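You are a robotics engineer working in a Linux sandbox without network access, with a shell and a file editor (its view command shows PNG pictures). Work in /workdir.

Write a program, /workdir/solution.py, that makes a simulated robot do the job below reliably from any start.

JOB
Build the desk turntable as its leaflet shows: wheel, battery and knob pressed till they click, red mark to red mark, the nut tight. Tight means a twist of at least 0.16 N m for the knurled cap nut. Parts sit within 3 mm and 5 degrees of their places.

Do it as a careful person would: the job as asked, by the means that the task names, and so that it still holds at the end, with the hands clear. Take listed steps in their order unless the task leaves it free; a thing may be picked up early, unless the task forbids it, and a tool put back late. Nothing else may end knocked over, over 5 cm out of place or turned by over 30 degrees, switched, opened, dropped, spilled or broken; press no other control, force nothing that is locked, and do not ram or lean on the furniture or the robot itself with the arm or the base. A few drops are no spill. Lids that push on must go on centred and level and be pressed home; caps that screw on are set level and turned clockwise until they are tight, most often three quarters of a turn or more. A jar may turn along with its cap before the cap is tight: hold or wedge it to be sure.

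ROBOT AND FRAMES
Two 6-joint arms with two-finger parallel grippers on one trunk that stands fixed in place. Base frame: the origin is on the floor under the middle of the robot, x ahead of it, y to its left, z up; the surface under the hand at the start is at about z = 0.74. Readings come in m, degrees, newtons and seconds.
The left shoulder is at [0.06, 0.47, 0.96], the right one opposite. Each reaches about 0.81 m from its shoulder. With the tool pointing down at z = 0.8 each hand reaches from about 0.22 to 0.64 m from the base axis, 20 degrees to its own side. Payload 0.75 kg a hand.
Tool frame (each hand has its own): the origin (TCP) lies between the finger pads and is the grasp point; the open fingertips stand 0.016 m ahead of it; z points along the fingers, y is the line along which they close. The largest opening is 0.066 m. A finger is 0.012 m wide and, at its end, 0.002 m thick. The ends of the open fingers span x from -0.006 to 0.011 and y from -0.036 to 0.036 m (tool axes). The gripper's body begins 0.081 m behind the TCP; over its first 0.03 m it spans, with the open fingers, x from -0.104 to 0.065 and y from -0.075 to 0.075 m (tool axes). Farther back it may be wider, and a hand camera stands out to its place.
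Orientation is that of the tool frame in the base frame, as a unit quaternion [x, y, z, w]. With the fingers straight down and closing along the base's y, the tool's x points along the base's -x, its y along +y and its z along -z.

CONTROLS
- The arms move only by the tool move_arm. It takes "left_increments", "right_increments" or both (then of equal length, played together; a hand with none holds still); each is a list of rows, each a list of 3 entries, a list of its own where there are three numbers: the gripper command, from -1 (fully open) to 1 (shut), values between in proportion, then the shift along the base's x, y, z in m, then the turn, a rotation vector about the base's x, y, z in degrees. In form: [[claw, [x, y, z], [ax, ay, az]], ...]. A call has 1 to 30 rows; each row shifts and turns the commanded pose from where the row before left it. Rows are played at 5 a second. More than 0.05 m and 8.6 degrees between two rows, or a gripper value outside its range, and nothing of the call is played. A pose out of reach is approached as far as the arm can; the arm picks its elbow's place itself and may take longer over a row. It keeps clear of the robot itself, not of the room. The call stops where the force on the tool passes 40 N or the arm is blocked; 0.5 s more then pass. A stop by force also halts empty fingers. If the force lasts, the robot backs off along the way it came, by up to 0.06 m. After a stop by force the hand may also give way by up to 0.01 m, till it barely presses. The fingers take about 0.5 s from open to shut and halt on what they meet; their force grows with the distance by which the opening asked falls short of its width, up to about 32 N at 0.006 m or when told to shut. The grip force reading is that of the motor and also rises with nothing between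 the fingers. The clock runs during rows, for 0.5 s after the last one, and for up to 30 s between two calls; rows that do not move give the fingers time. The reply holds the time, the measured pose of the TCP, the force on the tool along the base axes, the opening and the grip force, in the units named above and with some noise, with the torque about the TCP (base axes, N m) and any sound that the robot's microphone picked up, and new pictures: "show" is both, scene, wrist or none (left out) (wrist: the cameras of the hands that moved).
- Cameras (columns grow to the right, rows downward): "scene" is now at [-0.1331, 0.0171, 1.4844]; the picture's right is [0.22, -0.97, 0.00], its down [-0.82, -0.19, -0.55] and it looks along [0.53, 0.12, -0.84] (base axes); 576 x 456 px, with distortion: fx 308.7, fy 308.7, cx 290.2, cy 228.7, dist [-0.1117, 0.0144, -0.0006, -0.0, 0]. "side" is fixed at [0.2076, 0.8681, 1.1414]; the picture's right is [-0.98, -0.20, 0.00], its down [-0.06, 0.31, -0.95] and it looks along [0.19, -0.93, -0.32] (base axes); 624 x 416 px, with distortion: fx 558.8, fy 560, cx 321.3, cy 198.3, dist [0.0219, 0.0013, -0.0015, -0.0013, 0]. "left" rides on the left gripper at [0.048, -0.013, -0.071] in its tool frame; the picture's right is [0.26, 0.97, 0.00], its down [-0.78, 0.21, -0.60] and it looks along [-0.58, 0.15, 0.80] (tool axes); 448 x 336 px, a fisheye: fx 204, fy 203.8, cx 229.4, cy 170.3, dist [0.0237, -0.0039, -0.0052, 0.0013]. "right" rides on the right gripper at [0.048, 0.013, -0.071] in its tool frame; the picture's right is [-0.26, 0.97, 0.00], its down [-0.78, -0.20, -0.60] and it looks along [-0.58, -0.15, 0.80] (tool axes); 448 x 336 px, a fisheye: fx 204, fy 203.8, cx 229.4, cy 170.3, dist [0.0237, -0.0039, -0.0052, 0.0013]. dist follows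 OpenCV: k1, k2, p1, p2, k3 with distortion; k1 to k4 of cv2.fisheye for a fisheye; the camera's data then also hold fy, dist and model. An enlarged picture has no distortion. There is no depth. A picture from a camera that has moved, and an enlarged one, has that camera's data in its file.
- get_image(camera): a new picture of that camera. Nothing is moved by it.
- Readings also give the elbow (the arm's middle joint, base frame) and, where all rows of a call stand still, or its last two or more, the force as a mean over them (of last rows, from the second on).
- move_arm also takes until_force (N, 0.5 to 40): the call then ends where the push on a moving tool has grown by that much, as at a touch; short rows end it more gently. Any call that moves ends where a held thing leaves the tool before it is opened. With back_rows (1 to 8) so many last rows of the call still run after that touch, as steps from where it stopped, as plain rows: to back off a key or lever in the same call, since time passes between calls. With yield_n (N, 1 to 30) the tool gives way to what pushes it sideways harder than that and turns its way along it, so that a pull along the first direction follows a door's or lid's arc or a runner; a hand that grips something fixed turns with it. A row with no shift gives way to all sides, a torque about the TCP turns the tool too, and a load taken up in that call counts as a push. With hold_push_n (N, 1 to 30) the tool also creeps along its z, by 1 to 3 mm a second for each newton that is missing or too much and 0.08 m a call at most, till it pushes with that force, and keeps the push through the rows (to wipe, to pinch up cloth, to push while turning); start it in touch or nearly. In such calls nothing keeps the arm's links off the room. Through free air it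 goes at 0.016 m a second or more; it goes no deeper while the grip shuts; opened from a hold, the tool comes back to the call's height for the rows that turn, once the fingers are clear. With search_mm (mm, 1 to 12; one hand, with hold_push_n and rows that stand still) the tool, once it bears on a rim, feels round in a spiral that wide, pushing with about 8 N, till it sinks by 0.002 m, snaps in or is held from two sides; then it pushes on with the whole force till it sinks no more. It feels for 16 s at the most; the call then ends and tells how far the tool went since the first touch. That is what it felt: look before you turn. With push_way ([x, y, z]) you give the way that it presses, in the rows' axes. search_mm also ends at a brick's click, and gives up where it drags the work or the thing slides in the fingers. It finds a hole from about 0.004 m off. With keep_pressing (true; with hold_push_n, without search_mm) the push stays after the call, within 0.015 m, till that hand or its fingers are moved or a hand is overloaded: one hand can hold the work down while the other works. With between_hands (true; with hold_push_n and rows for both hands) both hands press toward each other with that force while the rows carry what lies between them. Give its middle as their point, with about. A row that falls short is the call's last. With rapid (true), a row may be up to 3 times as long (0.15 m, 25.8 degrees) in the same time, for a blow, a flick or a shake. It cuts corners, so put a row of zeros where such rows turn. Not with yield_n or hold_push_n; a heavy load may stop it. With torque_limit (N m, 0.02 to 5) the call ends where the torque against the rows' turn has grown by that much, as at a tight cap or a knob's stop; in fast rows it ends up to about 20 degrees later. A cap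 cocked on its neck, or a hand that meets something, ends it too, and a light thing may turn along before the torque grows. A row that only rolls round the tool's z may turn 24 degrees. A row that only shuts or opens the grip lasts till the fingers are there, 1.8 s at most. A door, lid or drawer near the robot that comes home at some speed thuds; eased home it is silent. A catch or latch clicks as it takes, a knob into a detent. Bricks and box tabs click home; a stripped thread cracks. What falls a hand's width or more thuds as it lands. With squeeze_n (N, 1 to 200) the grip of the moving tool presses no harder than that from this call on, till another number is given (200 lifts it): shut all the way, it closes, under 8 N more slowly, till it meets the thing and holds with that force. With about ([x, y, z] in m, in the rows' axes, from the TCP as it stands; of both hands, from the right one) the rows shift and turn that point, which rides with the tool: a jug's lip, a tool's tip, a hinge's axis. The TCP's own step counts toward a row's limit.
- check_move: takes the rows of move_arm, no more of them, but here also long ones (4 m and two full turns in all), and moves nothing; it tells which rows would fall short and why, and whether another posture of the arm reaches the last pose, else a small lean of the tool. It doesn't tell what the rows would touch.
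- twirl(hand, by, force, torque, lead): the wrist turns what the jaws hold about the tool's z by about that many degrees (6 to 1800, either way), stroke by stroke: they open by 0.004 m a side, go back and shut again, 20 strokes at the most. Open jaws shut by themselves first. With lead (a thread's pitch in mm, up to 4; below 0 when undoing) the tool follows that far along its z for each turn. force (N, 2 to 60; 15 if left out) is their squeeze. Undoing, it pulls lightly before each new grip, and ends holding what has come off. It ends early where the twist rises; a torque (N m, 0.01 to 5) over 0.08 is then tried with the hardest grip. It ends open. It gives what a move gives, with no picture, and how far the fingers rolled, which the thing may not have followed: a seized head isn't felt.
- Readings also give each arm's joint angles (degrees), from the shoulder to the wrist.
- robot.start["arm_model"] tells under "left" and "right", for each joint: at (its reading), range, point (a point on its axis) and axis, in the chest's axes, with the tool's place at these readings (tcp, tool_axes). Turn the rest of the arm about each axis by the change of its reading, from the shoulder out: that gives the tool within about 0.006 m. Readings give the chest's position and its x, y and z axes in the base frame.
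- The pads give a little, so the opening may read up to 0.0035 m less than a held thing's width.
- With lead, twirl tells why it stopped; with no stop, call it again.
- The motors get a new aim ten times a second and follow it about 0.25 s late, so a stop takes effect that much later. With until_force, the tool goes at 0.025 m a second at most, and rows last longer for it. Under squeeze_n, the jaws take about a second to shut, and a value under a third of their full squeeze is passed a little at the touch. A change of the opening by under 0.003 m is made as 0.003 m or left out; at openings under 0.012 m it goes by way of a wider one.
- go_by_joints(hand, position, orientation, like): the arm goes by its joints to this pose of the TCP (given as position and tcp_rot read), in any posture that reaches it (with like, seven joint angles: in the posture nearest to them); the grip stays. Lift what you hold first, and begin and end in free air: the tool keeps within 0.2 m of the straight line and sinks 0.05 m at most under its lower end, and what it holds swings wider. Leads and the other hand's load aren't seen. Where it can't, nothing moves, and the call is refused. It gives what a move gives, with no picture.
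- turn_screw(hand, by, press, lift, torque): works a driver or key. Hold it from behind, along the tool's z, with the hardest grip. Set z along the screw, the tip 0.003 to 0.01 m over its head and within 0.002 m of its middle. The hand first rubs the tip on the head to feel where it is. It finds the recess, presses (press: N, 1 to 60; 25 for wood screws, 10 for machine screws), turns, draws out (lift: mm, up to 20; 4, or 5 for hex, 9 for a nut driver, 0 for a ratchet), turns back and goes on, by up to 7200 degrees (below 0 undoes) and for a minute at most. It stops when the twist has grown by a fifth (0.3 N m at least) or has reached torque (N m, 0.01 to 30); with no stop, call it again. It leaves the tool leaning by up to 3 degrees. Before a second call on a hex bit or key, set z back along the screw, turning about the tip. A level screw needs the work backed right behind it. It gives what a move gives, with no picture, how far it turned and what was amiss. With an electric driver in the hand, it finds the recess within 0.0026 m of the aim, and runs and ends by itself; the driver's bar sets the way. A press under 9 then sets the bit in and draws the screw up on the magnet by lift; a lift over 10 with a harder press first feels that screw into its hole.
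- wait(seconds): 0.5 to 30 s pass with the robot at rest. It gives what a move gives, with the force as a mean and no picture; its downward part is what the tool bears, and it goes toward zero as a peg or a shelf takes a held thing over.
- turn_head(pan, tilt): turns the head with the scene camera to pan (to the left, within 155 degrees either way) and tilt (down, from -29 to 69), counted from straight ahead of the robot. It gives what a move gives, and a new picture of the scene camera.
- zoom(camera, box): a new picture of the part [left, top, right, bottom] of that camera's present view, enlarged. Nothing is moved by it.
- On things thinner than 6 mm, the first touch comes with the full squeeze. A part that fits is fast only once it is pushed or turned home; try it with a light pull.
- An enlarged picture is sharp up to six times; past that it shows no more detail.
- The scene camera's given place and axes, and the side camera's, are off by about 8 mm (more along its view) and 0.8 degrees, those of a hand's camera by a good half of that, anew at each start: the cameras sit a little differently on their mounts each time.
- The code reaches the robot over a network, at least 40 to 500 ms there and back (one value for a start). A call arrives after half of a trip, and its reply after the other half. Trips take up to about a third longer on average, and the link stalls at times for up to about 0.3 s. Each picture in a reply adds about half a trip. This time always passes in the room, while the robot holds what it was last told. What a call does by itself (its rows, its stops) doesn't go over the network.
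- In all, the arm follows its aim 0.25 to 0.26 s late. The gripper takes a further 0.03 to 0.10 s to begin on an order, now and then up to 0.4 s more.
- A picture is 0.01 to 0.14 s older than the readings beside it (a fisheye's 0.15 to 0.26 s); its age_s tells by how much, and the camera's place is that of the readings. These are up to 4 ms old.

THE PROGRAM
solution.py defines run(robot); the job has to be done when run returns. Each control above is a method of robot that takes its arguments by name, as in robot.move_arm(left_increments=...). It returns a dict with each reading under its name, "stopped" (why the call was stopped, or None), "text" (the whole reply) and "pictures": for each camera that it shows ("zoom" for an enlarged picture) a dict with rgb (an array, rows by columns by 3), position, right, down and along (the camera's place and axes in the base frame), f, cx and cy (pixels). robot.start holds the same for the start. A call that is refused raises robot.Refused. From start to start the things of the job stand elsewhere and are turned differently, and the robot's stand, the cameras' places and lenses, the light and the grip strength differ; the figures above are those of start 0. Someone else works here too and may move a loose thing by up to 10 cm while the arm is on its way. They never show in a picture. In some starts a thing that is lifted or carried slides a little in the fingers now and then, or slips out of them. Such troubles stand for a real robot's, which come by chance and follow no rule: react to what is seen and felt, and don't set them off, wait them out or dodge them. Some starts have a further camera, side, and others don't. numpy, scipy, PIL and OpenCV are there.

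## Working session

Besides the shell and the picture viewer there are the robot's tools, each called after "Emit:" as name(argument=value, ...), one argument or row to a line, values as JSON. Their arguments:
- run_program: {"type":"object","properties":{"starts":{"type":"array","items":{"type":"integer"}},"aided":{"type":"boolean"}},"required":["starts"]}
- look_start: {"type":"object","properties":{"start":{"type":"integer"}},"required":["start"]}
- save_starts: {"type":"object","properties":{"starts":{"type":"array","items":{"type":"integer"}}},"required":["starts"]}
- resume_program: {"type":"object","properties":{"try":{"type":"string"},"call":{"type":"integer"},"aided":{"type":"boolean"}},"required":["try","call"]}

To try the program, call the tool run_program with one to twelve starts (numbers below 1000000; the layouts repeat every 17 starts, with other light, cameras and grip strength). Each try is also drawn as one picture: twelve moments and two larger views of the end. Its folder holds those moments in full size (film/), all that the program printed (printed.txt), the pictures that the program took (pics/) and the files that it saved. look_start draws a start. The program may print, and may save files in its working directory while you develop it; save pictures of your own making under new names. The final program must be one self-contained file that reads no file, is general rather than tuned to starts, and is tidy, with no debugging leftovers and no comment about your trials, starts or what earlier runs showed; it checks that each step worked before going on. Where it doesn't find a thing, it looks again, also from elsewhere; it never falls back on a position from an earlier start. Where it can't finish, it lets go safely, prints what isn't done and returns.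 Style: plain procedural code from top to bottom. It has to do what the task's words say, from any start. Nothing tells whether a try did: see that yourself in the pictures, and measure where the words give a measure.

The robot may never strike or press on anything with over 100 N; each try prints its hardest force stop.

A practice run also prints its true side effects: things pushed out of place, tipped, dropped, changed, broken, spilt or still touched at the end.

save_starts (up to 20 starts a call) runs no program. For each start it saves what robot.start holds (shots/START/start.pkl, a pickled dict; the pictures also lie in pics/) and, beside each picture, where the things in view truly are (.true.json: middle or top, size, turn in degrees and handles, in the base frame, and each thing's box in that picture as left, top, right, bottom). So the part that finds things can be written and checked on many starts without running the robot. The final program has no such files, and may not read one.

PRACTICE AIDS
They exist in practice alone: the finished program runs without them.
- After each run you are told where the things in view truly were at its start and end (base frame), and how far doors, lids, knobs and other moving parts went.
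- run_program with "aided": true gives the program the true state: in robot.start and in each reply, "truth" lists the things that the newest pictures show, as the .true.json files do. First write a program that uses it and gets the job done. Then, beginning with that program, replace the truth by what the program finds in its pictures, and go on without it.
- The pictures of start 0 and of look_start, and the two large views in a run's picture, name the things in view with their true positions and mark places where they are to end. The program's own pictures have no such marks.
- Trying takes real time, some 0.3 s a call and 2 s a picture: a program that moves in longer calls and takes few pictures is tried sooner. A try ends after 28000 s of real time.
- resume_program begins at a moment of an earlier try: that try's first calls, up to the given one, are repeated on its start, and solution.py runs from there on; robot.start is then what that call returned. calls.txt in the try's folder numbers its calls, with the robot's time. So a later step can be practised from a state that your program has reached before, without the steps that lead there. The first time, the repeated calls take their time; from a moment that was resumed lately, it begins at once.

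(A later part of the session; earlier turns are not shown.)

```bash
cd /workdir && cat src/8_handling.py; cat dev/harness.py; cat lg mo rp.py
```

```text
# ---------------------------------------------------------------- picking and carrying

HOVER = 45.0


def nearest_alike(kind, goal, X):
    """The pose as good as the goal that a part reaches from pose X by the least turn."""
    if kind not in ROUND:
        return max(goal @ SYMMETRIES[kind], key=lambda Y: np.trace(Y[:3, :3].T @ X[:3, :3]))
    axis = goal[:3, 2] * (-1 if kind == 'roller' and goal[:3, 2] @ X[:3, 2] < 0 else 1)
    return pose(Rotation.align_vectors([axis], [X[:3, 2]])[0].as_matrix() @ X[:3, :3], goal[:3, 3])


def refine(name, view, radius):
    """A lying thing's pose in a hand's view, sought within radius of where it was, and how well it fits."""
    shape, X, blinds = shape_of(kind_of(name)), THINGS[name], obstacles(but=name)
    start = slide(shape, X, view, radius, blinds, 3)[1]
    return best_of(fit(shape, Y, [view], (6, 6, 1, 1, 1, 10), blinds, (12, 6, 4, 3)) for Y in (X, start))


def inspect(robot, hand, name):
    """Brings the places of a thing and its neighbours up to date by the hand's camera. Tells whether it is there."""
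    kind = kind_of(name)
    middle = middle_of(kind, THINGS[name])
    view = look(robot, hand, middle, SIZES[kind] + 45)
    for other in [other for other in THINGS if other != name]:
        if norm(middle_of(kind_of(other), THINGS[other]) - middle) < SIZES[kind_of(other)] + 45:
            X, quality = refine(other, view, 6)
            if quality > 0.6 and len(outline(SHAPES[kind_of(other)], X, view)[0]) > 80:
                THINGS[other] = X
    X, quality = refine(name, view, 12)
    if quality < 0.6 and kind != 'base':
        X, quality = best_of([(X, quality), recognise(kind, view, middle, 20, obstacles(but=name))])
    if quality < 0.45:
        WORLD['in vain'].setdefault(kind, []).append(THINGS.pop(name)[:3, 3])
        return False
    THINGS[name] = read_label(X, view)[0] if kind == 'battery' else X
    return True


def gripping(hand):
    return ARMS[hand]['opening'] > max(ARMS[hand]['width'] - 6, 1)


def held_pose(hand):
    return tool_pose(hand) @ ARMS[hand]['held']


def let_go(robot, hand, rise=HOVER):
    """Opens the jaws where the hand stands and lifts it clear."""
    ARMS[hand]['part'] = None
    set_jaws(robot, hand, ARMS[hand]['width'] + PLAY, 4)
    glide(robot, hand, raised(tool_pose(hand), rise))


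def approach(robot, name, seat, shunned):
    """Brings a hand over a thing, ready for its next move. Returns that move, or None."""
    for _ in range(3):
        move = plan(name, seat, shunned)
        if move is None:
            return None
        hand = move['hand']
        park(robot, 'left' if hand == 'right' else 'right')
        ARMS[hand].update(claw=claw_for(move['width'] + PLAY), width=move['width'])
        if not travel(robot, hand, raised(move['pick'], HOVER)) or not inspect(robot, hand, name):
            return None
        target = nearest_alike(kind_of(name), THINGS[name], move['pick'] @ inv(move['grip'])) @ move['grip']
        change = offset(target, move['pick'])
        cost = strain(hand, target[None], slack=3) + crowding(target[None], move['width'], reliefs(but=name))
        if norm(change[:3]) < 20 and norm(change[3:]) < 15 and np.isfinite(cost):
            return {**move, 'pick': target}
    return None


def pick(robot, name, seat, shunned=None):
    """Takes hold of a thing for its next move. Returns that move, or None if it did not work."""
    move = approach(robot, name, seat, shunned)
    if move is None:
        return None
    hand, arm = move['hand'], ARMS[move['hand']]
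    settle(robot, hand, raised(move['pick'], 22), within=1.5, tries=3)
    if glide(robot, hand, move['pick'], pace=8):
        settle(robot, hand, move['pick'], within=2, tries=1)
        set_jaws(robot, hand, 0, 5)
        if gripping(hand) and arm['opening'] < move['width'] + 2.5:
            arm.update(part=name, held=inv(tool_pose(hand)) @ THINGS.pop(name), origin=move['pick'])
            arm['held'][1, 3] -= apply(arm['held'] @ move['grip'], PINCH)[1]
            return move
    let_go(robot, hand)
    return None


def find_held(robot, hand):
    """Brings the pose of the part between the fingers up to date. Tells whether it is there."""
    arm, kind = ARMS[hand], kind_of(ARMS[hand]['part'])
    if not gripping(hand):
        return False
    view = look(robot, hand, middle_of(kind, held_pose(hand)), SIZES[kind] + 8)
    trials = []
    for swing in (0, 15, -15, 30, -30):
        X = view['tool'] @ shift(PINCH) @ turn(1, swing) @ shift(-PINCH) @ arm['held']
        for start, reach in ((X, 12), (slide(SHAPES[kind], X, view, 8, shrink=5, level=False)[1], 24)):
            trials.append(fit(SHAPES[kind], start, [view], (3, 3, 3, 5, 5, 5), (), (reach, 12, 6, 4, 3), X, spacing=6))
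        X, quality = best_of(trials)
        if quality > 0.55:
            break
    if quality > 0.35:
        arm['held'] = inv(view['tool']) @ X
    return quality > 0.35


def tool_for(hand, goal):
    """The tool's pose that puts the held part at the goal."""
    return nearest_alike(kind_of(ARMS[hand]['part']), goal, held_pose(hand)) @ inv(ARMS[hand]['held'])


def set_down(robot, hand, place):
    """Stands the held part on the table."""
    name = ARMS[hand]['part']
    find_held(robot, hand)
    if gripping(hand):
        glide(robot, hand, tool_for(hand, place), pace=8)
        THINGS[name] = nearest_alike(kind_of(name), place, held_pose(hand))
    let_go(robot, hand)


def put_aside(robot, hand):
    """Frees a hand of the part that it still holds."""
    arm, name = ARMS[hand], ARMS[hand]['part']
    heights = reliefs(but=name)
    trials = [(arm['origin'] @ arm['held'], -1000, arm['origin'])]
    for X in waypoints(name, held_pose(hand), heights, np.zeros(heights[0].shape, bool)):
        tools = X @ SYMMETRIES[kind_of(name)] @ inv(arm['held'])
        costs = strain(hand, tools) + crowding(tools, arm['width'], heights)
        trials.append((X, -costs.min(), tools[costs.argmin()]))
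    place, _, tool = best_of(trials)
    travel(robot, hand, raised(tool, 25))
    set_down(robot, hand, place)


# ---------------------------------------------------------------- fitting

# How high over its seat a part first meets it.
ENTRY = {'roller': 14.5, 'motor': 6.5, 'bearing': 66.7, 'wheel': 9, 'platter': 39.7, 'nut': 9.5, 'guard': 14, 'knob': 12,
         'battery': 8}
CLICKING = ('wheel', 'knob', 'battery')
SWING = 160.0   # how far the wrist rolls either way in a stroke


def find_base(robot, hand, seat, blinds):
    """Brings the base's pose up to date by the hand's camera. Returns the view, or None if the base is not there."""
    view = look(robot, hand, apply(THINGS['base'], seat[:3, 3] * [0.7, 0.7, 0] + 20 * UP), 110)
    X, quality = fit(shape_of('base'), THINGS['base'], [view], (4, 4, 4, 1, 1, 2), blinds, (8, 4, 3, 3))
    if quality < 0.6:
        X, quality = best_of([(X, quality), sight_base(view, THINGS['base'], 30, blinds)])
    if quality < 0.45:
        return None
    THINGS['base'] = X
    return view


def aim(robot, hand, step):
    """The tool's pose that seats the held part, by fresh looks at the part and the base; None if that can't be done."""
    kind, seat = STEPS[step]
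    if not find_held(robot, hand) or find_base(robot, hand, seat, moved(SHAPES[kind], held_pose(hand))['solids']) is None:
        return None
    target = tool_for(hand, THINGS['base'] @ seat)
    return target if np.isfinite(strain(hand, target[None], slack=8)) else None


def press(robot, hand, target, force):
    """Pushes down with a force that grows evenly, rocking a little, and eases off again."""
    q = joints_for(hand, target)
    way = np.sign(joints_for(hand, raised(target, -5)) - q)
    forces = np.r_[np.arange(2, force, 3), [force] * 4]
    pushes = [[np.cos(k * np.pi / 2), np.sin(k * np.pi / 2), -f] for k, f in enumerate(forces)]
    play(robot, hand, [command_for(hand, q, way, push) for push in pushes], still=0)
    follow(robot, hand, [ARMS[hand]['joints']] * 3)


def press_home(robot, hand, target, kind, clicks):
    """Presses a part that clicks harder and harder until it has, and any other lightly."""
    for force in (12, 18, 25, 32) if kind in CLICKING else (4,):
        if kind not in CLICKING or WORLD['clicks'] == clicks:
            press(robot, hand, target, force)


def insert(robot, hand, step):
    """Lines the held part up over its seat and lowers it in, anew if it lands on the rim.
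    Returns the tool's pose at the seat, or None if the part did not go in."""
    kind = STEPS[step][0]
    entry = ENTRY[kind]
    for attempt in range(14):
        target = aim(robot, hand, step)
        if target is None:
            return None
        stray = turn(2, 137.5 * attempt) @ shift([0.35 * np.sqrt(max(attempt - 3, 0)), 0, 0])
        over = shift(stray[:3, 3]) @ target
        settle(robot, hand, raised(over, entry + 3), within=0.6, tries=6)
        if kind == 'nut':
            return target if glide(robot, hand, raised(over, entry - 2), pace=2, push=-UP) else None
        glide(robot, hand, raised(over, entry - 6.5), pace=3)
        if tool_pose(hand)[2, 3] < target[2, 3] + entry - 3:
            glide(robot, hand, target, pace=5)
            return target
        glide(robot, hand, raised(over, entry + 8))
    return None


def check_seat(robot, hand, step):
    """Looks at a part on the base. Returns its pose, or None if it is not seen, and whether it sits in its place."""
    kind, seat = STEPS[step]
    view = find_base(robot, hand, seat, moved(SHAPES[kind], THINGS['base'] @ seat)['solids'])
    if view is None:
        return None, False
    place, blinds = THINGS['base'] @ seat, moved(shape_of('base'), THINGS['base'])['solids']
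    X, quality = best_of(fit(SHAPES[kind], raised(place, height), [view], (1, 1, 5, 4, 4, 4), blinds, (8, 4, 3, 3))
                         for height in (0, 3, 7, 12))
    if quality < 0.4:
        return None, False
    X = read_label(X, view)[0] if kind == 'battery' else X
    error = offset(X, nearest_alike(kind, place, X))
    return X, norm(error[:3]) < 2.2 and norm(error[3:]) < 4


def over_nut(hand, X):
    """The tool's pose for turning the nut at pose X: upright, the fingertips clear of the platter's hub."""
    tips = np.r_[X[:2, 3], max(X[2, 3] + 3, THINGS['base'][2, 3] + 76.5)]
    return nearest_alike('nut', shift(tips) @ UPSIDE_DOWN, tool_pose(hand)) @ shift([-1.5, 0, -17])


def grip_nut(robot, hand, seat):
    """Lets go of the nut, rolls back, and takes hold of it again in its middle. Tells whether it is on the spindle."""
    arm, X = ARMS[hand], held_pose(hand)
    set_jaws(robot, hand, arm['width'] + PLAY, 3)
    roll(robot, hand, SIDE[hand] * arm['joints'][5] - SWING, 23)
    arm['held'] = inv(tool_pose(hand)) @ X
    if not find_held(robot, hand):
        glide(robot, hand, raised(tool_pose(hand), 30))
        find_base(robot, hand, seat, ())
        X = raised(THINGS['base'] @ seat, 4)
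        settle(robot, hand, raised(over_nut(hand, X), 20), within=1.5)
        arm['held'] = inv(tool_pose(hand)) @ X
        if not find_held(robot, hand):
            return False
    X = held_pose(hand)
    height = X[2, 3] - THINGS['base'][2, 3]
    if not 66 < height < 86 or angle_between(X[:3, 2], UP) > 10:
        return False
    settle(robot, hand, over_nut(hand, X), within=1, tries=3)
    arm['held'] = inv(tool_pose(hand)) @ X
    arm['held'][1, 3] = 0
    set_jaws(robot, hand, 0, 4)
    return gripping(hand)


def twist_nut(robot, hand):
    """Turns the nut on in short steps, bearing down so that the base stays. Tells whether it is tight."""
    follow(robot, hand, [ARMS[hand]['joints']], push=-4 * UP)
    twists = [0]
    for _ in range(7):
        twists.append(abs(roll(robot, hand, 6, 4)[hand + '_wrist_torque'][2]))
        if twists[-1] > 0.3 or min(twists[-2:]) > 0.23:
            break
    follow(robot, hand, [ARMS[hand]['joints']] * 2)
    return twists[-1] > 0.3 or min(twists[-2:]) > 0.23


def tighten(robot, hand, seat):
    """Screws the nut down, stroke by stroke. Tells whether it is tight; None if it has come off the spindle."""
    arm = ARMS[hand]
    for _ in range(16):
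        stroke = roll(robot, hand, SWING + SIDE[hand] * arm['joints'][5], 12, torque_limit=0.12)
        if not grip_nut(robot, hand, seat) and not grip_nut(robot, hand, seat):
            return None
        if stroke['stopped'] or abs(stroke[hand + '_wrist_torque'][2]) > 0.13:
            if twist_nut(robot, hand):
                return True
        follow(robot, hand, [arm['joints']], still=0)
    return False


def tap_home(robot, hand, step, X, clicks):
    """Presses with the shut fingertips on a part that stands at pose X, not quite home."""
    kind = STEPS[step][0]
    middle = middle_of(kind, X)
    top = np.r_[middle[:2], apply(X, SHAPES[kind]['edges'][:, 0])[:, 2].max()]
    T = pointing(heading(top - shoulder(hand)), np.clip((norm((top - shoulder(hand))[:2]) - 510) / 3, 0, 40))
    target = shift(top - apply(T, [2.5, 0, 17])) @ T
    ARMS[hand]['claw'] = claw_for(12)
    travel(robot, hand, raised(target, 8))
    settle(robot, hand, raised(target, 4), within=1.5, tries=2)
    glide(robot, hand, target, pace=3)
    press_home(robot, hand, target, kind, clicks)
    let_go(robot, hand, rise=HOVER + 15)


def mount(robot, hand, step):
    """Fits the held part and checks it. A part that does not go in stays in the hand."""
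    (kind, seat), name, clicks = STEPS[step], ARMS[hand]['part'], WORLD['clicks']
    target = insert(robot, hand, step)
    if target is None:
        return
    if kind == 'nut':
        tight = tighten(robot, hand, seat)
        let_go(robot, hand)
        if tight is not None:
            WORLD['done'][step] = name
            WORLD['faults'] += [] if tight else ['the nut is not tight']
        return
    press_home(robot, hand, target, kind, clicks)
    let_go(robot, hand, rise=max(HOVER, ENTRY[kind] + 10))
    for taps_left in (2, 1, 0):
        X, seated = check_seat(robot, hand, step)
        if WORLD['clicks'] > clicks if kind in CLICKING else seated:
            WORLD['done'][step] = name
            return
        THINGS[name] = THINGS['base'] @ seat if X is None else X
        if X is None or not taps_left or kind in ('roller', 'motor', 'bearing', 'platter'):
            return
        tap_home(robot, hand, step, X, clicks)
        del THINGS[name]


def advance(robot, name, step, stand=None, shunned=None):
    """Makes one move with a part: to its seat if that can be done, else to a better place on the table."""
    kind, seat = STEPS[step]
    move = pick(robot, name, (THINGS['base'] if stand is None else stand) @ seat, shunned)
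    if move is None:
        return
    hand, place = move['hand'], move['place']
    if (glide(robot, hand, raised(tool_pose(hand), 15), pace=6, still=0)
            and travel(robot, hand, raised(move['put'], ENTRY[kind] + 14 if place is None else 25))):
        mount(robot, hand, step) if place is None else set_down(robot, hand, place)
    if ARMS[hand]['part'] and not gripping(hand):
        let_go(robot, hand)


def clear(robot, names, stand, shunned):
    """Takes the first of these parts that can be moved out of the shunned cells. Tells whether there was one."""
    for name in names:
        steps = [step for step, (kind, _) in enumerate(STEPS) if kind == kind_of(name)]
        if steps and plan(name, stand @ STEPS[steps[0]][1], shunned):
            advance(robot, name, steps[0], stand, shunned)
            return True
    return False


def pull_base(robot, stand):
    """Slides the base by its spindle to its new stand."""
    move = pick(robot, 'base', stand)
    if move is not None:
        hand = move['hand']
        here = tool_pose(hand)
        target = shift((stand - held_pose(hand))[:3, 3] * [1, 1, 0]) @ here
        glide(robot, hand, target, pace=8, push=3 * unit((target - here)[:3, 3]))
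        follow(robot, hand, [ARMS[hand]['joints']] * 2)
        THINGS['base'] = on_table(*held_pose(hand)[:2, 3], heading(held_pose(hand)[:, 0]))
        let_go(robot, hand, rise=60)


def audit(robot, kinds):
    """Looks at the fitted parts of these kinds from both sides. One that is out of its place is to be fitted again."""
    doubtful = {step: None for step in WORLD['done'] if STEPS[step][0] in kinds}
    for hand in SIDE:
        if doubtful:
            travel(robot, hand, viewpoint(hand, apply(THINGS['base'], 30 * UP), 0, 25, 260))
        for step in list(doubtful):
            name = WORLD['done'].pop(step)
            doubtful[step], seated = check_seat(robot, hand, step)
            WORLD['done'][step] = name
            if seated:
                del doubtful[step]
        park(robot, hand)
    for step, X in doubtful.items():
        THINGS[WORLD['done'].pop(step)] = THINGS['base'] @ STEPS[step][1] if X is None else X

"""Dev harness: logs, overlays, checkpoints, replay."""
import sys, os, time, pickle, copy, traceback, glob
sys.path.insert(0,'/workdir/dev')
import numpy as np, cv2
import main as M
np.set_printoptions(precision=1,suppress=True,linewidth=200)
S=dict(call=0,t=0,depth=0,log=None,fits=[],truth={},save=True,npic=0,replies={},last=None)
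def log(*a):
    print(f"[{S['call']:4d} {S['t']:6.1f}]"+'  '*S['depth'],*a,file=S['log'],flush=True)
class Proxy:
    def __init__(s,robot): s.robot=robot; s.start=robot.start; s.Refused=robot.Refused
    def __getattr__(s,name):
        def call(**k):
            S['call']+=1
            try: r=getattr(s.robot,name)(**k)
            except s.Refused as e: log('REFUSED',name,e); raise
            S['t']=r.get('time_s',S['t'])
            if 'left_position' in r: S['last']=r
            if S['save']:
                with open('replies.pkl','ab') as f:
                    pickle.dump((S['call'],name,k,{**r,'pictures':{c:{a:b for a,b in p.items() if a!='rgb' or name=='turn_head'} for c,p in r.get('pictures',{}).items()}}),f)
            extra=[l for l in r['text'].split('\n') if not l.startswith(('time_s','left_','right_','chest','head pan','left joints allow','right joints allow','truth')) and l.strip()]
            if name!='zoom' and (r.get('stopped') or extra and name!='turn_head' and extra!=['ok']): log('<<',name,r.get('stopped'),' | '.join(extra)[:300])
            seen={}
            for t in r.get('truth') or []: seen.setdefault(t['name'],[]).append(t)
            S['truth'].update(seen)
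            return r
        return call
def short(a):
    if isinstance(a,np.ndarray):
        if a.shape==(4,4): return f"<{a[0,3]:.1f},{a[1,3]:.1f},{a[2,3]:.1f} t{M.angle_between(a[:3,2],M.UP*np.sign(a[2,2]+1e-9)):.1f} y{M.heading(a[:,0]):.0f}>"
        return str(a) if a.size<8 else '.'
    if isinstance(a,dict): return ('{'+' '.join(f'{k}={short(v)}' for k,v in a.items() if k!='grip')+'}') if 'grip' in a else '.'
    if isinstance(a,tuple): return '('+' '.join(map(short,a))+')'
    if isinstance(a,(float,np.floating)): return f'{a:.2f}'
    if isinstance(a,(str,int,bool,np.bool_,np.integer)) or a is None: return str(a)
    return ''
def overlay(tag):
    byview={}
    for shape,X,q,views,blinds in S['fits']:
        for v in views:
            e=byview.setdefault(id(v),(v,{}))[1]; k=len(shape['edges'])
            if k not in e or q>e[k][2]: e[k]=(shape,X,q,blinds)
    S['fits'].clear()
    for v,e in byview.values():
        im=np.clip(v['image'],0,255).astype('u1'); y=14
        for shape,X,q,blinds in e.values():
            for u in M.outline(v.get('shape',shape),X,v,blinds,5)[1]: cv2.circle(im,(int(u[0]*16),int(u[1]*16)),12,(255,0,255),-1,cv2.LINE_AA,4)
        cv2.putText(im,f"{v.get('call',0)} {tag} "+' '.join(f'{x[2]:.2f}' for x in e.values()),(3,14),0,0.5,(255,0,0),1,cv2.LINE_AA)
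        cv2.imwrite(f"{S['dir']}/{v.get('call',0):04d}_{tag}.jpg",im[...,::-1],[1,92])
    return [[round(x[2],2) for x in e.values()] for v,e in byview.values()]
def trace(name,pic=False,post=None,enter=False):
    if not hasattr(M,name): return
    f=getattr(M,name)
    def g(*a,**k):
        args=' '.join(filter(None,map(short,a)))
        if enter: log(name,args); S['depth']+=1
        if pic: S['fits'].clear()
        try: r=f(*a,**k)
        finally: S['depth']-=enter
        o=overlay(name) if pic else ''
        p=post(r,*a,**k) if post else ''
        if p is not None: log('=',name,'' if enter else args,'->',short(r),o,p)
        return r
    setattr(M,name,g)
def miss(r,robot,hand,target,*a,**k):
    L=S['last']; return f"err{M.offset(M.tool_pose(hand),target)} F{np.array(L[hand+'_wrist_force'])}"
def state(): return copy.deepcopy((M.ARMS,M.THINGS,{k:v for k,v in M.WORLD.items()}))
def restore(st):
    for d,s in zip((M.ARMS,M.THINGS,M.WORLD),copy.deepcopy(st)): d.clear(); d.update(s)
def checkpoint():
    if S['save']: pickle.dump(state(),open(f"cp/{S['call']:04d}.pkl",'wb'))
def install(dir='ov',logfile='log.txt'):
    S['log']=open(logfile,'w') if logfile else sys.stdout; S['dir']=dir; os.makedirs(dir,exist_ok=True)
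    if S['save']: os.makedirs('cp',exist_ok=True)
    fit=M.fit
    def fit2(shape,X,views,freedom,blinds=(),*a,**k):
        r=fit(shape,X,views,freedom,blinds,*a,**k); S['fits'].append((shape,r[0],r[1],views,blinds)); return r
    M.fit=fit2
    zoom=M.zoom
    def zoom2(*a,**k):
        v=zoom(*a,**k); v['call']=S['call']; return v
    M.zoom=zoom2
    ov=M.overview
    def ov2(*a,**k):
        S['view']=ov(*a,**k); return S['view']
    M.overview=ov2
    def surveyed(r,*a,**k):
        S['fits'].clear(); v=S['view']; im=np.clip(v['image'],0,255).astype('u1')
        for n,X in M.THINGS.items():
            for u in M.outline(M.shape_of(M.kind_of(n)),X,v,M.obstacles(n),3)[1]: cv2.circle(im,(int(u[0]*16),int(u[1]*16)),8,(255,0,255),-1,cv2.LINE_AA,4)
        cv2.imwrite(f"{S['dir']}/{v['call']:04d}_survey.jpg",im[...,::-1],[1,92])
        return 'missing '+str([n for n in M.NAMES if n not in M.THINGS and n not in M.WORLD['done'].values()])
    trace('survey',post=surveyed); trace('search',post=lambda r,robot,n,*a:short(M.THINGS.get(n)))
    for n in ('calibrate','advance','pick','mount','insert','pull_base','set_down','tighten','put_aside','tap_home','audit','look_around','twist_nut','grip_nut'): trace(n,enter=True)
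    trace('find_fingers'); trace('choose_stand'); trace('plan'); trace('solve_zeros',post=lambda *a:str([M.ARMS[h]['zero'] for h in M.SIDE]))
    trace('inspect',True,lambda r,robot,h,n:short(M.THINGS.get(n)))
    trace('find_held',True,lambda r,robot,h,*a:f"{M.ARMS[h]['held'][:3,3]} z{M.ARMS[h]['held'][:3,2]*57.3} w{M.ARMS[h]['opening']:.1f}")
    trace('find_base',True,lambda *a:short(M.THINGS.get('base')))
    trace('check_seat',True,lambda r,robot,h,step,*a:'' if r[0] is None else str(M.offset(r[0],M.nearest_alike(M.STEPS[step][0],M.THINGS['base']@M.STEPS[step][1],r[0]))))
    for n in ('glide','settle','travel','press'): trace(n,post=miss)
    trace('roll',post=lambda r,robot,h,*a,**k:f"q{M.ARMS[h]['joints'][5]:.1f} T{r[h+'_wrist_torque'][2]} w{M.ARMS[h]['opening']:.1f} z{M.held_pose(h)[2,3]-M.THINGS['base'][2,3]:.1f}")
    trace('set_jaws',post=lambda r,robot,h,*a:f"w{M.ARMS[h]['opening']:.1f}")
    for n in ('next_move','mount','tighten'):
        def wrap(f,n=n):
            def g(*a,**k):
                log('---- CHECKPOINT',n,S['call']); checkpoint(); return f(*a,**k)
            return g
        setattr(M,n,wrap(getattr(M,n)))
def go(robot,body=None,resume=None):
    install(); p=Proxy(robot)
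    if resume:
        restore(pickle.load(open(f'/workdir/runs/{resume[0]}/cp/{resume[1]:04d}.pkl','rb'))); S['call']=resume[1]; S['last']=robot.start
        M.wake=lambda r:None
    t=time.time()
    try: (body or M.run)(p)
    except Exception as e:
        log(traceback.format_exc()); print('EXC',repr(e)[:200])
    print('done',len(M.WORLD['done']),'cpu',round(time.process_time()),'calls',S['call'],'t',S['t'],'real',round(time.time()-t))
class Replay:
    class Refused(Exception): pass
    def __init__(s,run,call):
        s.run=f'/workdir/runs/{run}'; s.R={}; s.n=call; s.start=None
        with open(s.run+'/replies.pkl','rb') as f:
            try:
                while True: c,name,k,r=pickle.load(f); s.R[c]=(name,k,r)
            except EOFError: pass
        fs=sorted(glob.glob(s.run+'/pics/*_zoom.png'),key=lambda f:int(f.split('/')[-1].split('_')[0])); cs=[c for c in s.R if s.R[c][0]=='zoom']
        s.files=dict(zip(cs,fs[len(fs)-len(cs):]))
    def __getattr__(s,name):
        def call(**k):
            s.n+=1; n,kk,r=s.R[s.n]
            if n!=name: raise StopIteration(f'diverged at {s.n}: {name} vs {n}')
            r=copy.deepcopy(r)
            if name=='zoom': r['pictures']['zoom']['rgb']=cv2.imread(s.files[s.n])[...,::-1]
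            return r
        return call
def replay(run,call,logfile=None):
    S['save']=False
    if S['log'] is None: install('/workdir/v/ov',logfile)
    restore(pickle.load(open(f'/workdir/runs/{run}/cp/{call:04d}.pkl','rb'))); S['call']=call
    return Proxy(Replay(run,call))
def truth(robot,cam,*names):
    r=robot.zoom(camera=cam,box=[60,30,390,300])
    return [(t['name'][-5:],[round(1000*c) for c in t['centre']],t['yaw'],t['tilt'],*[{a:b} for a,b in t.items() if a not in('name','centre','yaw','tilt','size','foot_top_z','box')]) for t in r.get('truth',[]) if any(n in t['name'] for n in names)]
#!/bin/bash
# lg RUN [from] [to] [regex]: compact log
grep -v "joints allow\|CHECKPOINT\|= search" /workdir/runs/$1/log.txt | awk -v a=${2:-0} -v b=${3:-99999} '{n=substr($0,2,4)+0; if(n>=a&&n<=b) print}' | sed -E 's/^\[ *([0-9]+) +([0-9]+)\.[0-9]\] */\1 /; s/ -> (True|None)//; s/ +/ /g; s/(glide|settle|travel|press) (left|right) <[^>]*>/\1/; s/ (left|right) / /; s/(move_arm None )?hand out of reach, approached as far as the arm can://; s/(plan [a-z]+( [0-9])?) <[^>]*>/\1/; s/ = / /; s/the commanded pose is now.*//' | grep -E "${4:-.}" | cut -c1-${W:-170}
#!/bin/bash
# mo cols scale files...
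python3 /workdir/montage.py /workdir/v/a.png "$@"
import sys,pickle,numpy as np
def load(run):
    R={}
    with open(f'/workdir/runs/{run}/replies.pkl','rb') as f:
        try:
            while True: c,name,k,r=pickle.load(f); R[c]=(name,k,r)
        except EOFError: pass
    return R
if __name__=='__main__':
    R=load(sys.argv[1])
    for c in range(int(sys.argv[2]),int(sys.argv[3])+1):
        name,k,r=R[c]
        if name=='zoom':
            if len(sys.argv)>4: print(c,[(t['centre'],t['yaw'],t['tilt'],{a:b for a,b in t.items() if a not in('name','centre','yaw','tilt','size','foot_top_z','box')}) for t in r.get('truth',[]) if any(a in t['name'] for a in sys.argv[4:])])
            continue
        h=k.get('hand') or [a for a in k if 'incr' in a][0].split('_')[0]
        print(c,name,r['time_s'],np.round(np.array(r[h+'_position'])*1000,1),r[h+'_wrist_force'],r[h+'_wrist_torque'],r[h+'_gripper_width'],r[h+'_grasp_force'],r['stopped'] or '',r.get('heard',''))
```

View /workdir/start0/pics/000_scene.png

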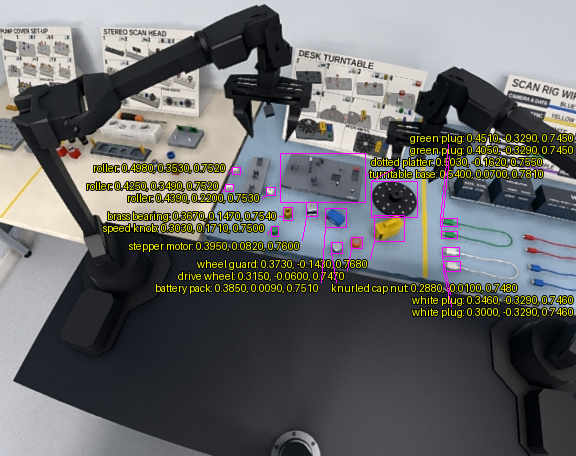

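```bash
cd /workdir && ls runs runs/015_start6 && W=200 ./lg 015_start6 0 9999 'plan|survey|<<|advance|set_down|put_aside|pull' | head -90
```

```text
runs:
002_start1
003_start0
004_start0
005_start0
005_start15
005_start9
006_start15
006_start4
007_start0
008_start3
008_start8
009_start18
009_start20
009_start22
009_start30
010_start12
010_start9
011_start9
012_start9
013_start9
014_start9
015_start1
015_start12
015_start13
015_start4
015_start6
015_start9

runs/015_start6:
calls.txt
cp
film
film.png
log.txt
ov
pics
printed.txt
replies.pkl
solution.py
18 survey missing []
66 survey missing []
66 plan base -> {hand=left width=10 pick=<532.5,53.4,802.8 t22.5 y151> put=<337.5,61.0,802.8 t22.5 y151> place=None cost=0.94} 
66 plan guard . 
66 plan wheel . -> {hand=left width=30 pick=<401.2,122.0,760.5 t0.4 y136> put=<415.8,204.2,760.5 t0.0 y135> place=<414.0,206.0,740.0 t0.0 y0> cost=3.15} 
66 advance wheel 5 <340.0,15.0,738.8 t0.0 y-89> .
66 plan wheel . -> {hand=left width=30 pick=<401.2,122.0,760.5 t0.4 y136> put=<415.8,204.2,760.5 t0.0 y135> place=<414.0,206.0,740.0 t0.0 y0> cost=3.15} 
74 set_down <414.0,206.0,740.0 t0.0 y0>
78 set_down 
78 advance 
82 survey missing []
82 plan base -> {hand=left width=10 pick=<532.5,53.4,802.8 t22.5 y151> put=<337.5,61.0,802.8 t22.5 y151> place=None cost=0.94} 
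82 plan guard . -> {hand=right width=12 pick=<343.8,-110.2,803.5 t0.2 y174> put=<444.0,-393.5,804.0 t0.0 y-90> place=<444.0,-396.0,740.0 t0.0 y180> cost=3.24} 
82 advance guard 8 <340.0,15.0,738.8 t0.0 y-89> .
82 plan guard . -> {hand=right width=12 pick=<343.8,-110.2,803.5 t0.2 y174> put=<444.0,-393.5,804.0 t0.0 y-90> place=<444.0,-396.0,740.0 t0.0 y180> cost=3.24} 
91 set_down <444.0,-396.0,740.0 t0.0 y180>
95 set_down 
95 advance 
99 survey missing []
99 plan base -> {hand=left width=10 pick=<532.5,53.4,802.8 t22.5 y151> put=<352.5,61.0,802.8 t22.5 y151> place=None cost=0.93} 
99 plan knob . 
99 plan bearing . -> {hand=left width=26 pick=<410.1,-8.8,767.1 t14.9 y125> put=<351.6,205.9,767.3 t15.0 y-165> place=<352.0,206.0,740.0 t0.0 y0> cost=3.47} 
99 advance bearing 4 <355.0,15.0,738.8 t0.0 y-89> .
99 plan bearing . -> {hand=left width=26 pick=<410.1,-8.8,767.1 t14.9 y125> put=<351.6,205.9,767.3 t15.0 y-165> place=<352.0,206.0,740.0 t0.0 y0> cost=3.47} 
108 set_down <352.0,206.0,740.0 t0.0 y0>
112 set_down 
112 advance 
116 survey missing []
116 plan base -> {hand=left width=10 pick=<531.6,53.9,802.8 t22.6 y151> put=<337.3,60.9,802.8 t22.6 y151> place=None cost=0.93} 
116 plan knob . 
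116 plan nut . -> {hand=left width=28 pick=<338.1,18.0,761.0 t0.7 y137> put=<315.2,233.8,761.0 t0.0 y120> place=<314.0,236.0,740.0 t0.0 y0> cost=3.01} 
116 advance nut 7 <340.0,15.0,738.7 t0.1 y-89> .
116 plan nut . -> {hand=left width=28 pick=<338.1,18.0,761.0 t0.7 y137> put=<315.2,233.8,761.0 t0.0 y120> place=<314.0,236.0,740.0 t0.0 y0> cost=3.01} 
124 set_down <314.0,236.0,740.0 t0.0 y0>
128 set_down 
128 advance 
132 survey missing []
132 plan base -> {hand=left width=10 pick=<531.6,53.9,802.8 t22.6 y151> put=<337.3,60.9,802.8 t22.6 y151> place=None cost=0.93} 
132 plan knob . 
132 pull_base <340.0,15.0,738.7 t0.1 y-89>
132 plan base None -> {hand=left width=10 pick=<531.6,53.9,802.8 t22.6 y151> put=<337.3,60.9,802.8 t22.6 y151> place=None cost=0.93} 
142 pull_base 
148 survey missing []
148 plan roller 1 -> {hand=left width=24 pick=<299.7,186.1,762.5 t8.1 y76> put=<308.8,93.3,779.9 t7.7 y124> place=None cost=0.09} 
148 plan roller 2 -> {hand=left width=24 pick=<382.8,248.4,762.9 t0.2 y151> put=<308.0,94.5,780.3 t0.2 y124> place=None cost=0.50} 
148 plan roller 3 -> {hand=left width=24 pick=<452.0,241.9,762.6 t25.0 y-163> put=<310.2,91.2,778.5 t22.7 y124> place=None cost=3.49} 
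148 advance roller 1 0
148 plan roller 1 None -> {hand=left width=24 pick=<299.7,186.1,762.5 t8.1 y76> put=<308.8,93.3,779.9 t7.7 y124> place=None cost=0.09} 
167 advance 
172 survey missing []
172 plan roller 2 -> {hand=left width=24 pick=<384.1,247.7,762.5 t7.3 y151> put=<387.9,58.5,779.6 t7.7 y-176> place=None cost=0.14} 
172 plan roller 3 -> {hand=left width=24 pick=<453.4,242.3,762.8 t17.5 y-163> put=<376.3,57.7,777.3 t29.8 y4> place=None cost=3.51} 
172 advance roller 2 1
172 plan roller 2 None -> {hand=left width=24 pick=<384.1,247.7,762.5 t7.3 y151> put=<387.9,58.5,779.6 t7.7 y-176> place=None cost=0.14} 
194 advance 
198 survey missing []
198 plan roller 3 -> {hand=left width=24 pick=<453.4,242.3,762.8 t17.5 y-163> put=<315.1,17.4,777.4 t30.2 y-116> place=None cost=3.58} 
198 advance roller 3 2
198 plan roller 3 None -> {hand=left width=24 pick=<453.4,242.3,762.8 t17.5 y-163> put=<315.1,17.4,777.4 t30.2 y-116> place=None cost=3.58} 
200 plan roller 3 None -> {hand=left width=24 pick=<451.5,244.5,761.3 t10.7 y6> put=<314.4,15.9,778.7 t45.2 y64> place=None cost=5.76} 
203 plan roller 3 None -> {hand=left width=24 pick=<453.1,243.0,760.8 t17.2 y-164> put=<315.1,17.4,777.4 t30.2 y-116> place=None cost=3.57} 
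206 advance 
210 survey missing []
210 plan roller 3 -> {hand=left width=25.40 pick=<454.8,244.1,761.2 t16.9 y145> put=<303.8,5.2,775.2 t44.8 y34> place=None cost=17.21} 
210 advance roller 3 2
210 plan roller 3 None -> {hand=left width=25.40 pick=<454.8,244.1,761.2 t16.9 y145> put=<303.8,5.2,775.2 t44.8 y34> place=None cost=17.21} 
220 <<  row 5 (row 5: the arm would meet the robot's body; short by 0.011 m and 0.0 degrees)
223 <<  row 5 (row 5: the arm would meet the robot's body; short by 0.008 m and 0.0 degrees)
224 <<  row 4 (row 4: the arm would meet the robot's body; short by 0.007 m and 1.0 degrees)
229 <<  row 19 (row 19: the arm would meet the robot's body; short by 0.003 m and 0.0 degrees)
249 <<  row 21 (row 21: the arm would meet the robot's body; short by 0.004 m and 0.0 degrees)
362 advance 
366 survey missing ['roller 3']
366 put_aside left
367 set_down <286.0,-98.0,751.6 t43.0 y0>
371 set_down 
371 put_aside 
375 survey missing []
375 plan roller 3 -> {hand=right width=24 pick=<278.1,-98.0,759.6 t32.0 y0> put=<311.4,11.0,780.8 t15.3 y-116> place=None cost=1.03} 
375 advance roller 3 2
375 plan roller 3 None -> {hand=right width=24 pick=<278.1,-98.0,759.6 t32.0 y0> put=<311.4,11.0,780.8 t15.3 y-116> place=None cost=1.03} 
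377 <<  row 18 (row 18: the arm would meet the robot's body; short by 0.009 m and 0.0 degrees)
379 <<  row 3 (row 3: the arm would meet the robot's body; short by 0.01 m and 1.0 degrees)
380 <<  row 3 (row 3: the arm would meet the robot's body; short by 0.004 m and 0.0 degrees)
382 <<  row 6 (row 6: the arm would meet the robot's body; short by 0.004 m and 0.0 degrees)
386 advance 
391 survey missing []
391 plan roller 3 -> {hand=right width=24 pick=<278.9,-98.1,758.5 t32.7 y-3> put=<311.9,9.6,780.1 t15.3 y-116> place=None cost=1.05} 
391 advance roller 3 2
391 plan roller 3 None -> {hand=right width=24 pick=<278.9,-98.1,758.5 t32.7 y-3> put=<311.9,9.6,780.1 t15.3 y-116> place=None cost=1.05} 
```

```bash
cd /workdir && ls runs/015_start6/ov | head -40 | tr '\n' ' '; W=200 ./lg 015_start6 82 99; W=200 ./lg 015_start12 0 9999 'guard' | head -20; ./mo 2 1 runs/015_start6/ov/008[0-9]_*.jpg runs/015_start6/ov/009[0-9]_*.jpg
```

```text
0004_survey.jpg 0052_survey.jpg 0068_inspect.jpg 0075_find_held.jpg 0081_survey.jpg 0084_inspect.jpg 0092_find_held.jpg 0098_survey.jpg 0101_inspect.jpg 0109_find_held.jpg 0115_survey.jpg 0118_inspect.jpg 0125_find_held.jpg 0131_survey.jpg 0134_inspect.jpg 0145_survey.jpg 0150_inspect.jpg 0157_find_held.jpg 0158_find_base.jpg 0167_check_seat.jpg 0167_find_base.jpg 0170_survey.jpg 0174_inspect.jpg 0180_find_held.jpg 0181_find_base.jpg 0194_check_seat.jpg 0194_find_base.jpg 0197_survey.jpg 0200_inspect.jpg 0203_inspect.jpg 0206_inspect.jpg 0209_survey.jpg 0212_inspect.jpg 0221_find_held.jpg 0222_find_base.jpg 0231_find_held.jpg 0232_find_base.jpg 0241_find_held.jpg 0242_find_base.jpg 0251_find_held.jpg 82 survey missing []
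82 choose_stand -> <340.0,15.0,738.8 t0.0 y-89> 
82 plan base -> {hand=left width=10 pick=<532.5,53.4,802.8 t22.5 y151> put=<337.5,61.0,802.8 t22.5 y151> place=None cost=0.94} 
82 plan guard . -> {hand=right width=12 pick=<343.8,-110.2,803.5 t0.2 y174> put=<444.0,-393.5,804.0 t0.0 y-90> place=<444.0,-396.0,740.0 t0.0 y180> cost=3.24} 
82 advance guard 8 <340.0,15.0,738.8 t0.0 y-89> .
82 pick guard <340.9,-35.0,752.8 t0.0 y-89> .
82 plan guard . -> {hand=right width=12 pick=<343.8,-110.2,803.5 t0.2 y174> put=<444.0,-393.5,804.0 t0.0 y-90> place=<444.0,-396.0,740.0 t0.0 y180> cost=3.24} 
83 travel err[-1.4 0.1 -1.1 0.1 0.1 -0.1] F[0.5 0.1 2.8]
84 inspect guard [[0.83]] <342.8,-110.4,738.0 t0.5 y85>
85 glide err[-2. -1.1 -2.1 -0.2 0.2 -0.2] F[-0.9 -1. 1.6]
86 glide err[-0.2 0.7 -0.1 0. 0.1 -0.2] F[-1.4 -1.4 -2.1]
86 settle err[-0.2 0.7 -0.1 0. 0.1 -0.2] F[-1.4 -1.4 -2.1]
87 glide err[-0.2 -0.1 -0.6 0.2 -0.2 0.1] F[0.8 0.1 3.3]
87 settle err[-0.2 -0.1 -0.6 0.2 -0.2 0.1] F[0.8 0.1 3.3]
88 set_jaws 0 5 w10.8
88 pick -> {hand=right width=12 pick=<345.3,-111.2,802.0 t0.5 y175> put=<444.0,-393.5,804.0 t0.0 y-90> place=<444.0,-396.0,740.0 t0.0 y180> cost=3.24} 
89 glide err[-0.1 0.1 -1.3 0.1 -0.1 0. ] F[ 0. 0.1 -4.2]
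91 travel err[-0.1 0.7 -0. -0. -0.2 0.4] F[1.1 0.5 1.7]
91 set_down <444.0,-396.0,740.0 t0.0 y180>
92 find_held [[0.84]] [ 2.2 -0.5 63.4] z[ -0.1 0.5 -57.3] w10.8
93 glide err[ 1.6 3.4 6.6 0.5 -0.9 -0.1] F[-4.2 2.4 14. ]
94 set_jaws 25.00 4 w24.4
95 glide err[-0.4 -0.1 -0.2 0.1 0.1 0.2] F[ 1. 0.1 -3.8]
95 set_down 
95 advance 
96 glide err[-0.1 0.3 -0.8 0.1 -0.1 0.2] F[ 0.5 1.5 -3.9]
99 survey missing []
99 choose_stand -> <355.0,15.0,738.8 t0.0 y-89> 
99 plan base -> {hand=left width=10 pick=<532.5,53.4,802.8 t22.5 y151> put=<352.5,61.0,802.8 t22.5 y151> place=None cost=0.93} 
99 plan knob . 
99 plan bearing . -> {hand=left width=26 pick=<410.1,-8.8,767.1 t14.9 y125> put=<351.6,205.9,767.3 t15.0 y-165> place=<352.0,206.0,740.0 t0.0 y0> cost=3.47} 
99 advance bearing 4 <355.0,15.0,738.8 t0.0 y-89> .
99 pick bearing <354.2,60.0,753.0 t0.0 y-89> .
99 plan bearing . -> {hand=left width=26 pick=<410.1,-8.8,767.1 t14.9 y125> put=<351.6,205.9,767.3 t15.0 y-165> place=<352.0,206.0,740.0 t0.0 y0> cost=3.47} 
66 plan guard . -> {hand=right width=12 pick=<310.4,-111.1,803.1 t0.6 y-51> put=<320.2,-396.8,804.0 t0.0 y-150> place=<318.0,-398.0,740.0 t0.0 y-60> cost=3.05} 
66 advance guard 8 <355.0,0.0,738.6 t0.1 y-81> .
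66 pick guard <363.2,-49.3,752.6 t0.1 y-81> .
66 plan guard . -> {hand=right width=12 pick=<310.4,-111.1,803.1 t0.6 y-51> put=<320.2,-396.8,804.0 t0.0 y-150> place=<318.0,-398.0,740.0 t0.0 y-60> cost=3.05} 
69 inspect guard [[0.88]] <312.0,-115.5,738.3 t0.4 y39>
```

View /workdir/v/a.png

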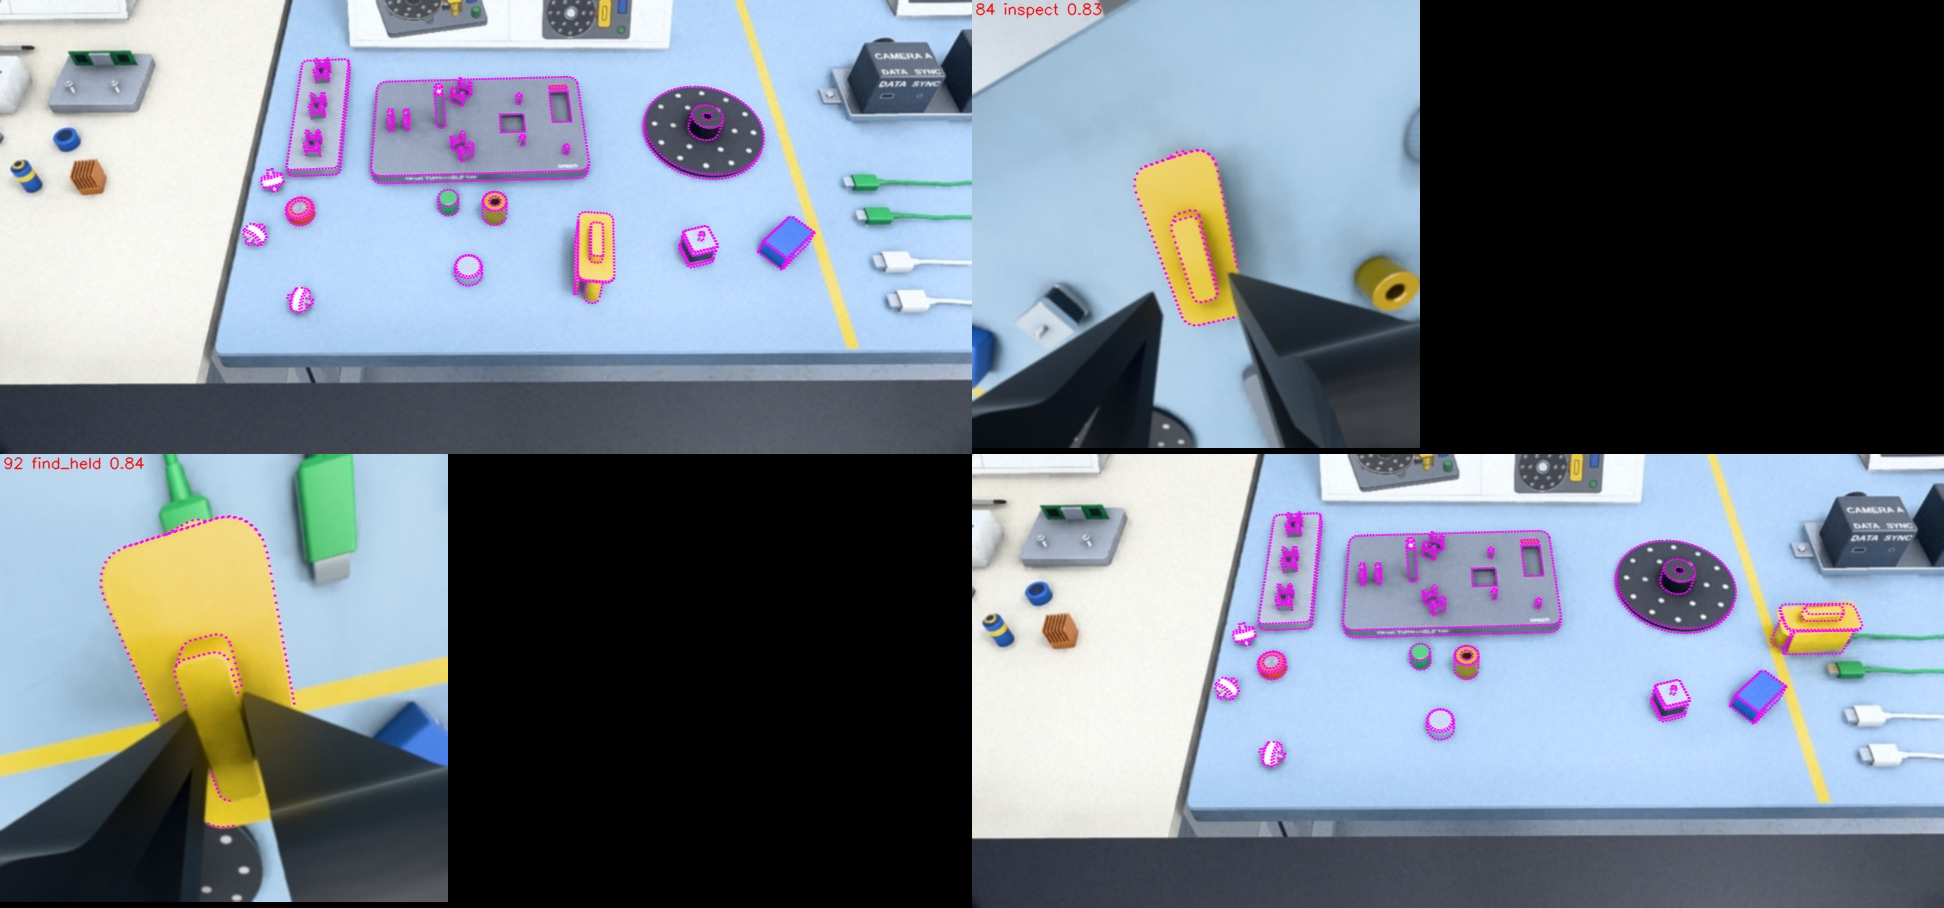

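```bash
cd /workdir && ls shots shots/0 shots/0/pics; cat montage.py; python3 - <<'E'
import cv2,numpy as np,glob
ims=[]
for s in range(17):
    f=glob.glob(f'shots/{s}/pics/*scene.png')[0]
    im=cv2.imread(f)[60:330]
    cv2.putText(im,str(s),(5,260),0,0.8,(0,255,0),2)
    ims.append(im)
ims.append(ims[0]*0)
cv2.imwrite('v/a.png',np.vstack([np.hstack(ims[i:i+3]) for i in range(0,18,3)]))
E
```

```text
shots:
0
1
10
11
12
13
14
15
16
2
3
4
5
6
7
8
9

shots/0:
pics
start.pkl

shots/0/pics:
000_left.json
000_left.png
000_left.true.json
000_right.json
000_right.png
000_right.true.json
000_scene.json
000_scene.png
000_scene.true.json
000_side.json
000_side.png
000_side.true.json
import sys, numpy as np
from PIL import Image
def montage(files, out, cols=3, scale=1):
    ims=[Image.open(f).convert('RGB') if isinstance(f,str) else f for f in files]
    w=max(i.width for i in ims); h=max(i.height for i in ims)
    rows=(len(ims)+cols-1)//cols
    M=Image.new('RGB',(w*cols,h*rows))
    for k,i in enumerate(ims): M.paste(i,((k%cols)*w,(k//cols)*h))
    if scale!=1: M=M.resize((int(M.width*scale),int(M.height*scale)),Image.LANCZOS)
    M.save(out)
if __name__=='__main__':
    montage(sys.argv[4:],sys.argv[1],int(sys.argv[2]),float(sys.argv[3]))
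```

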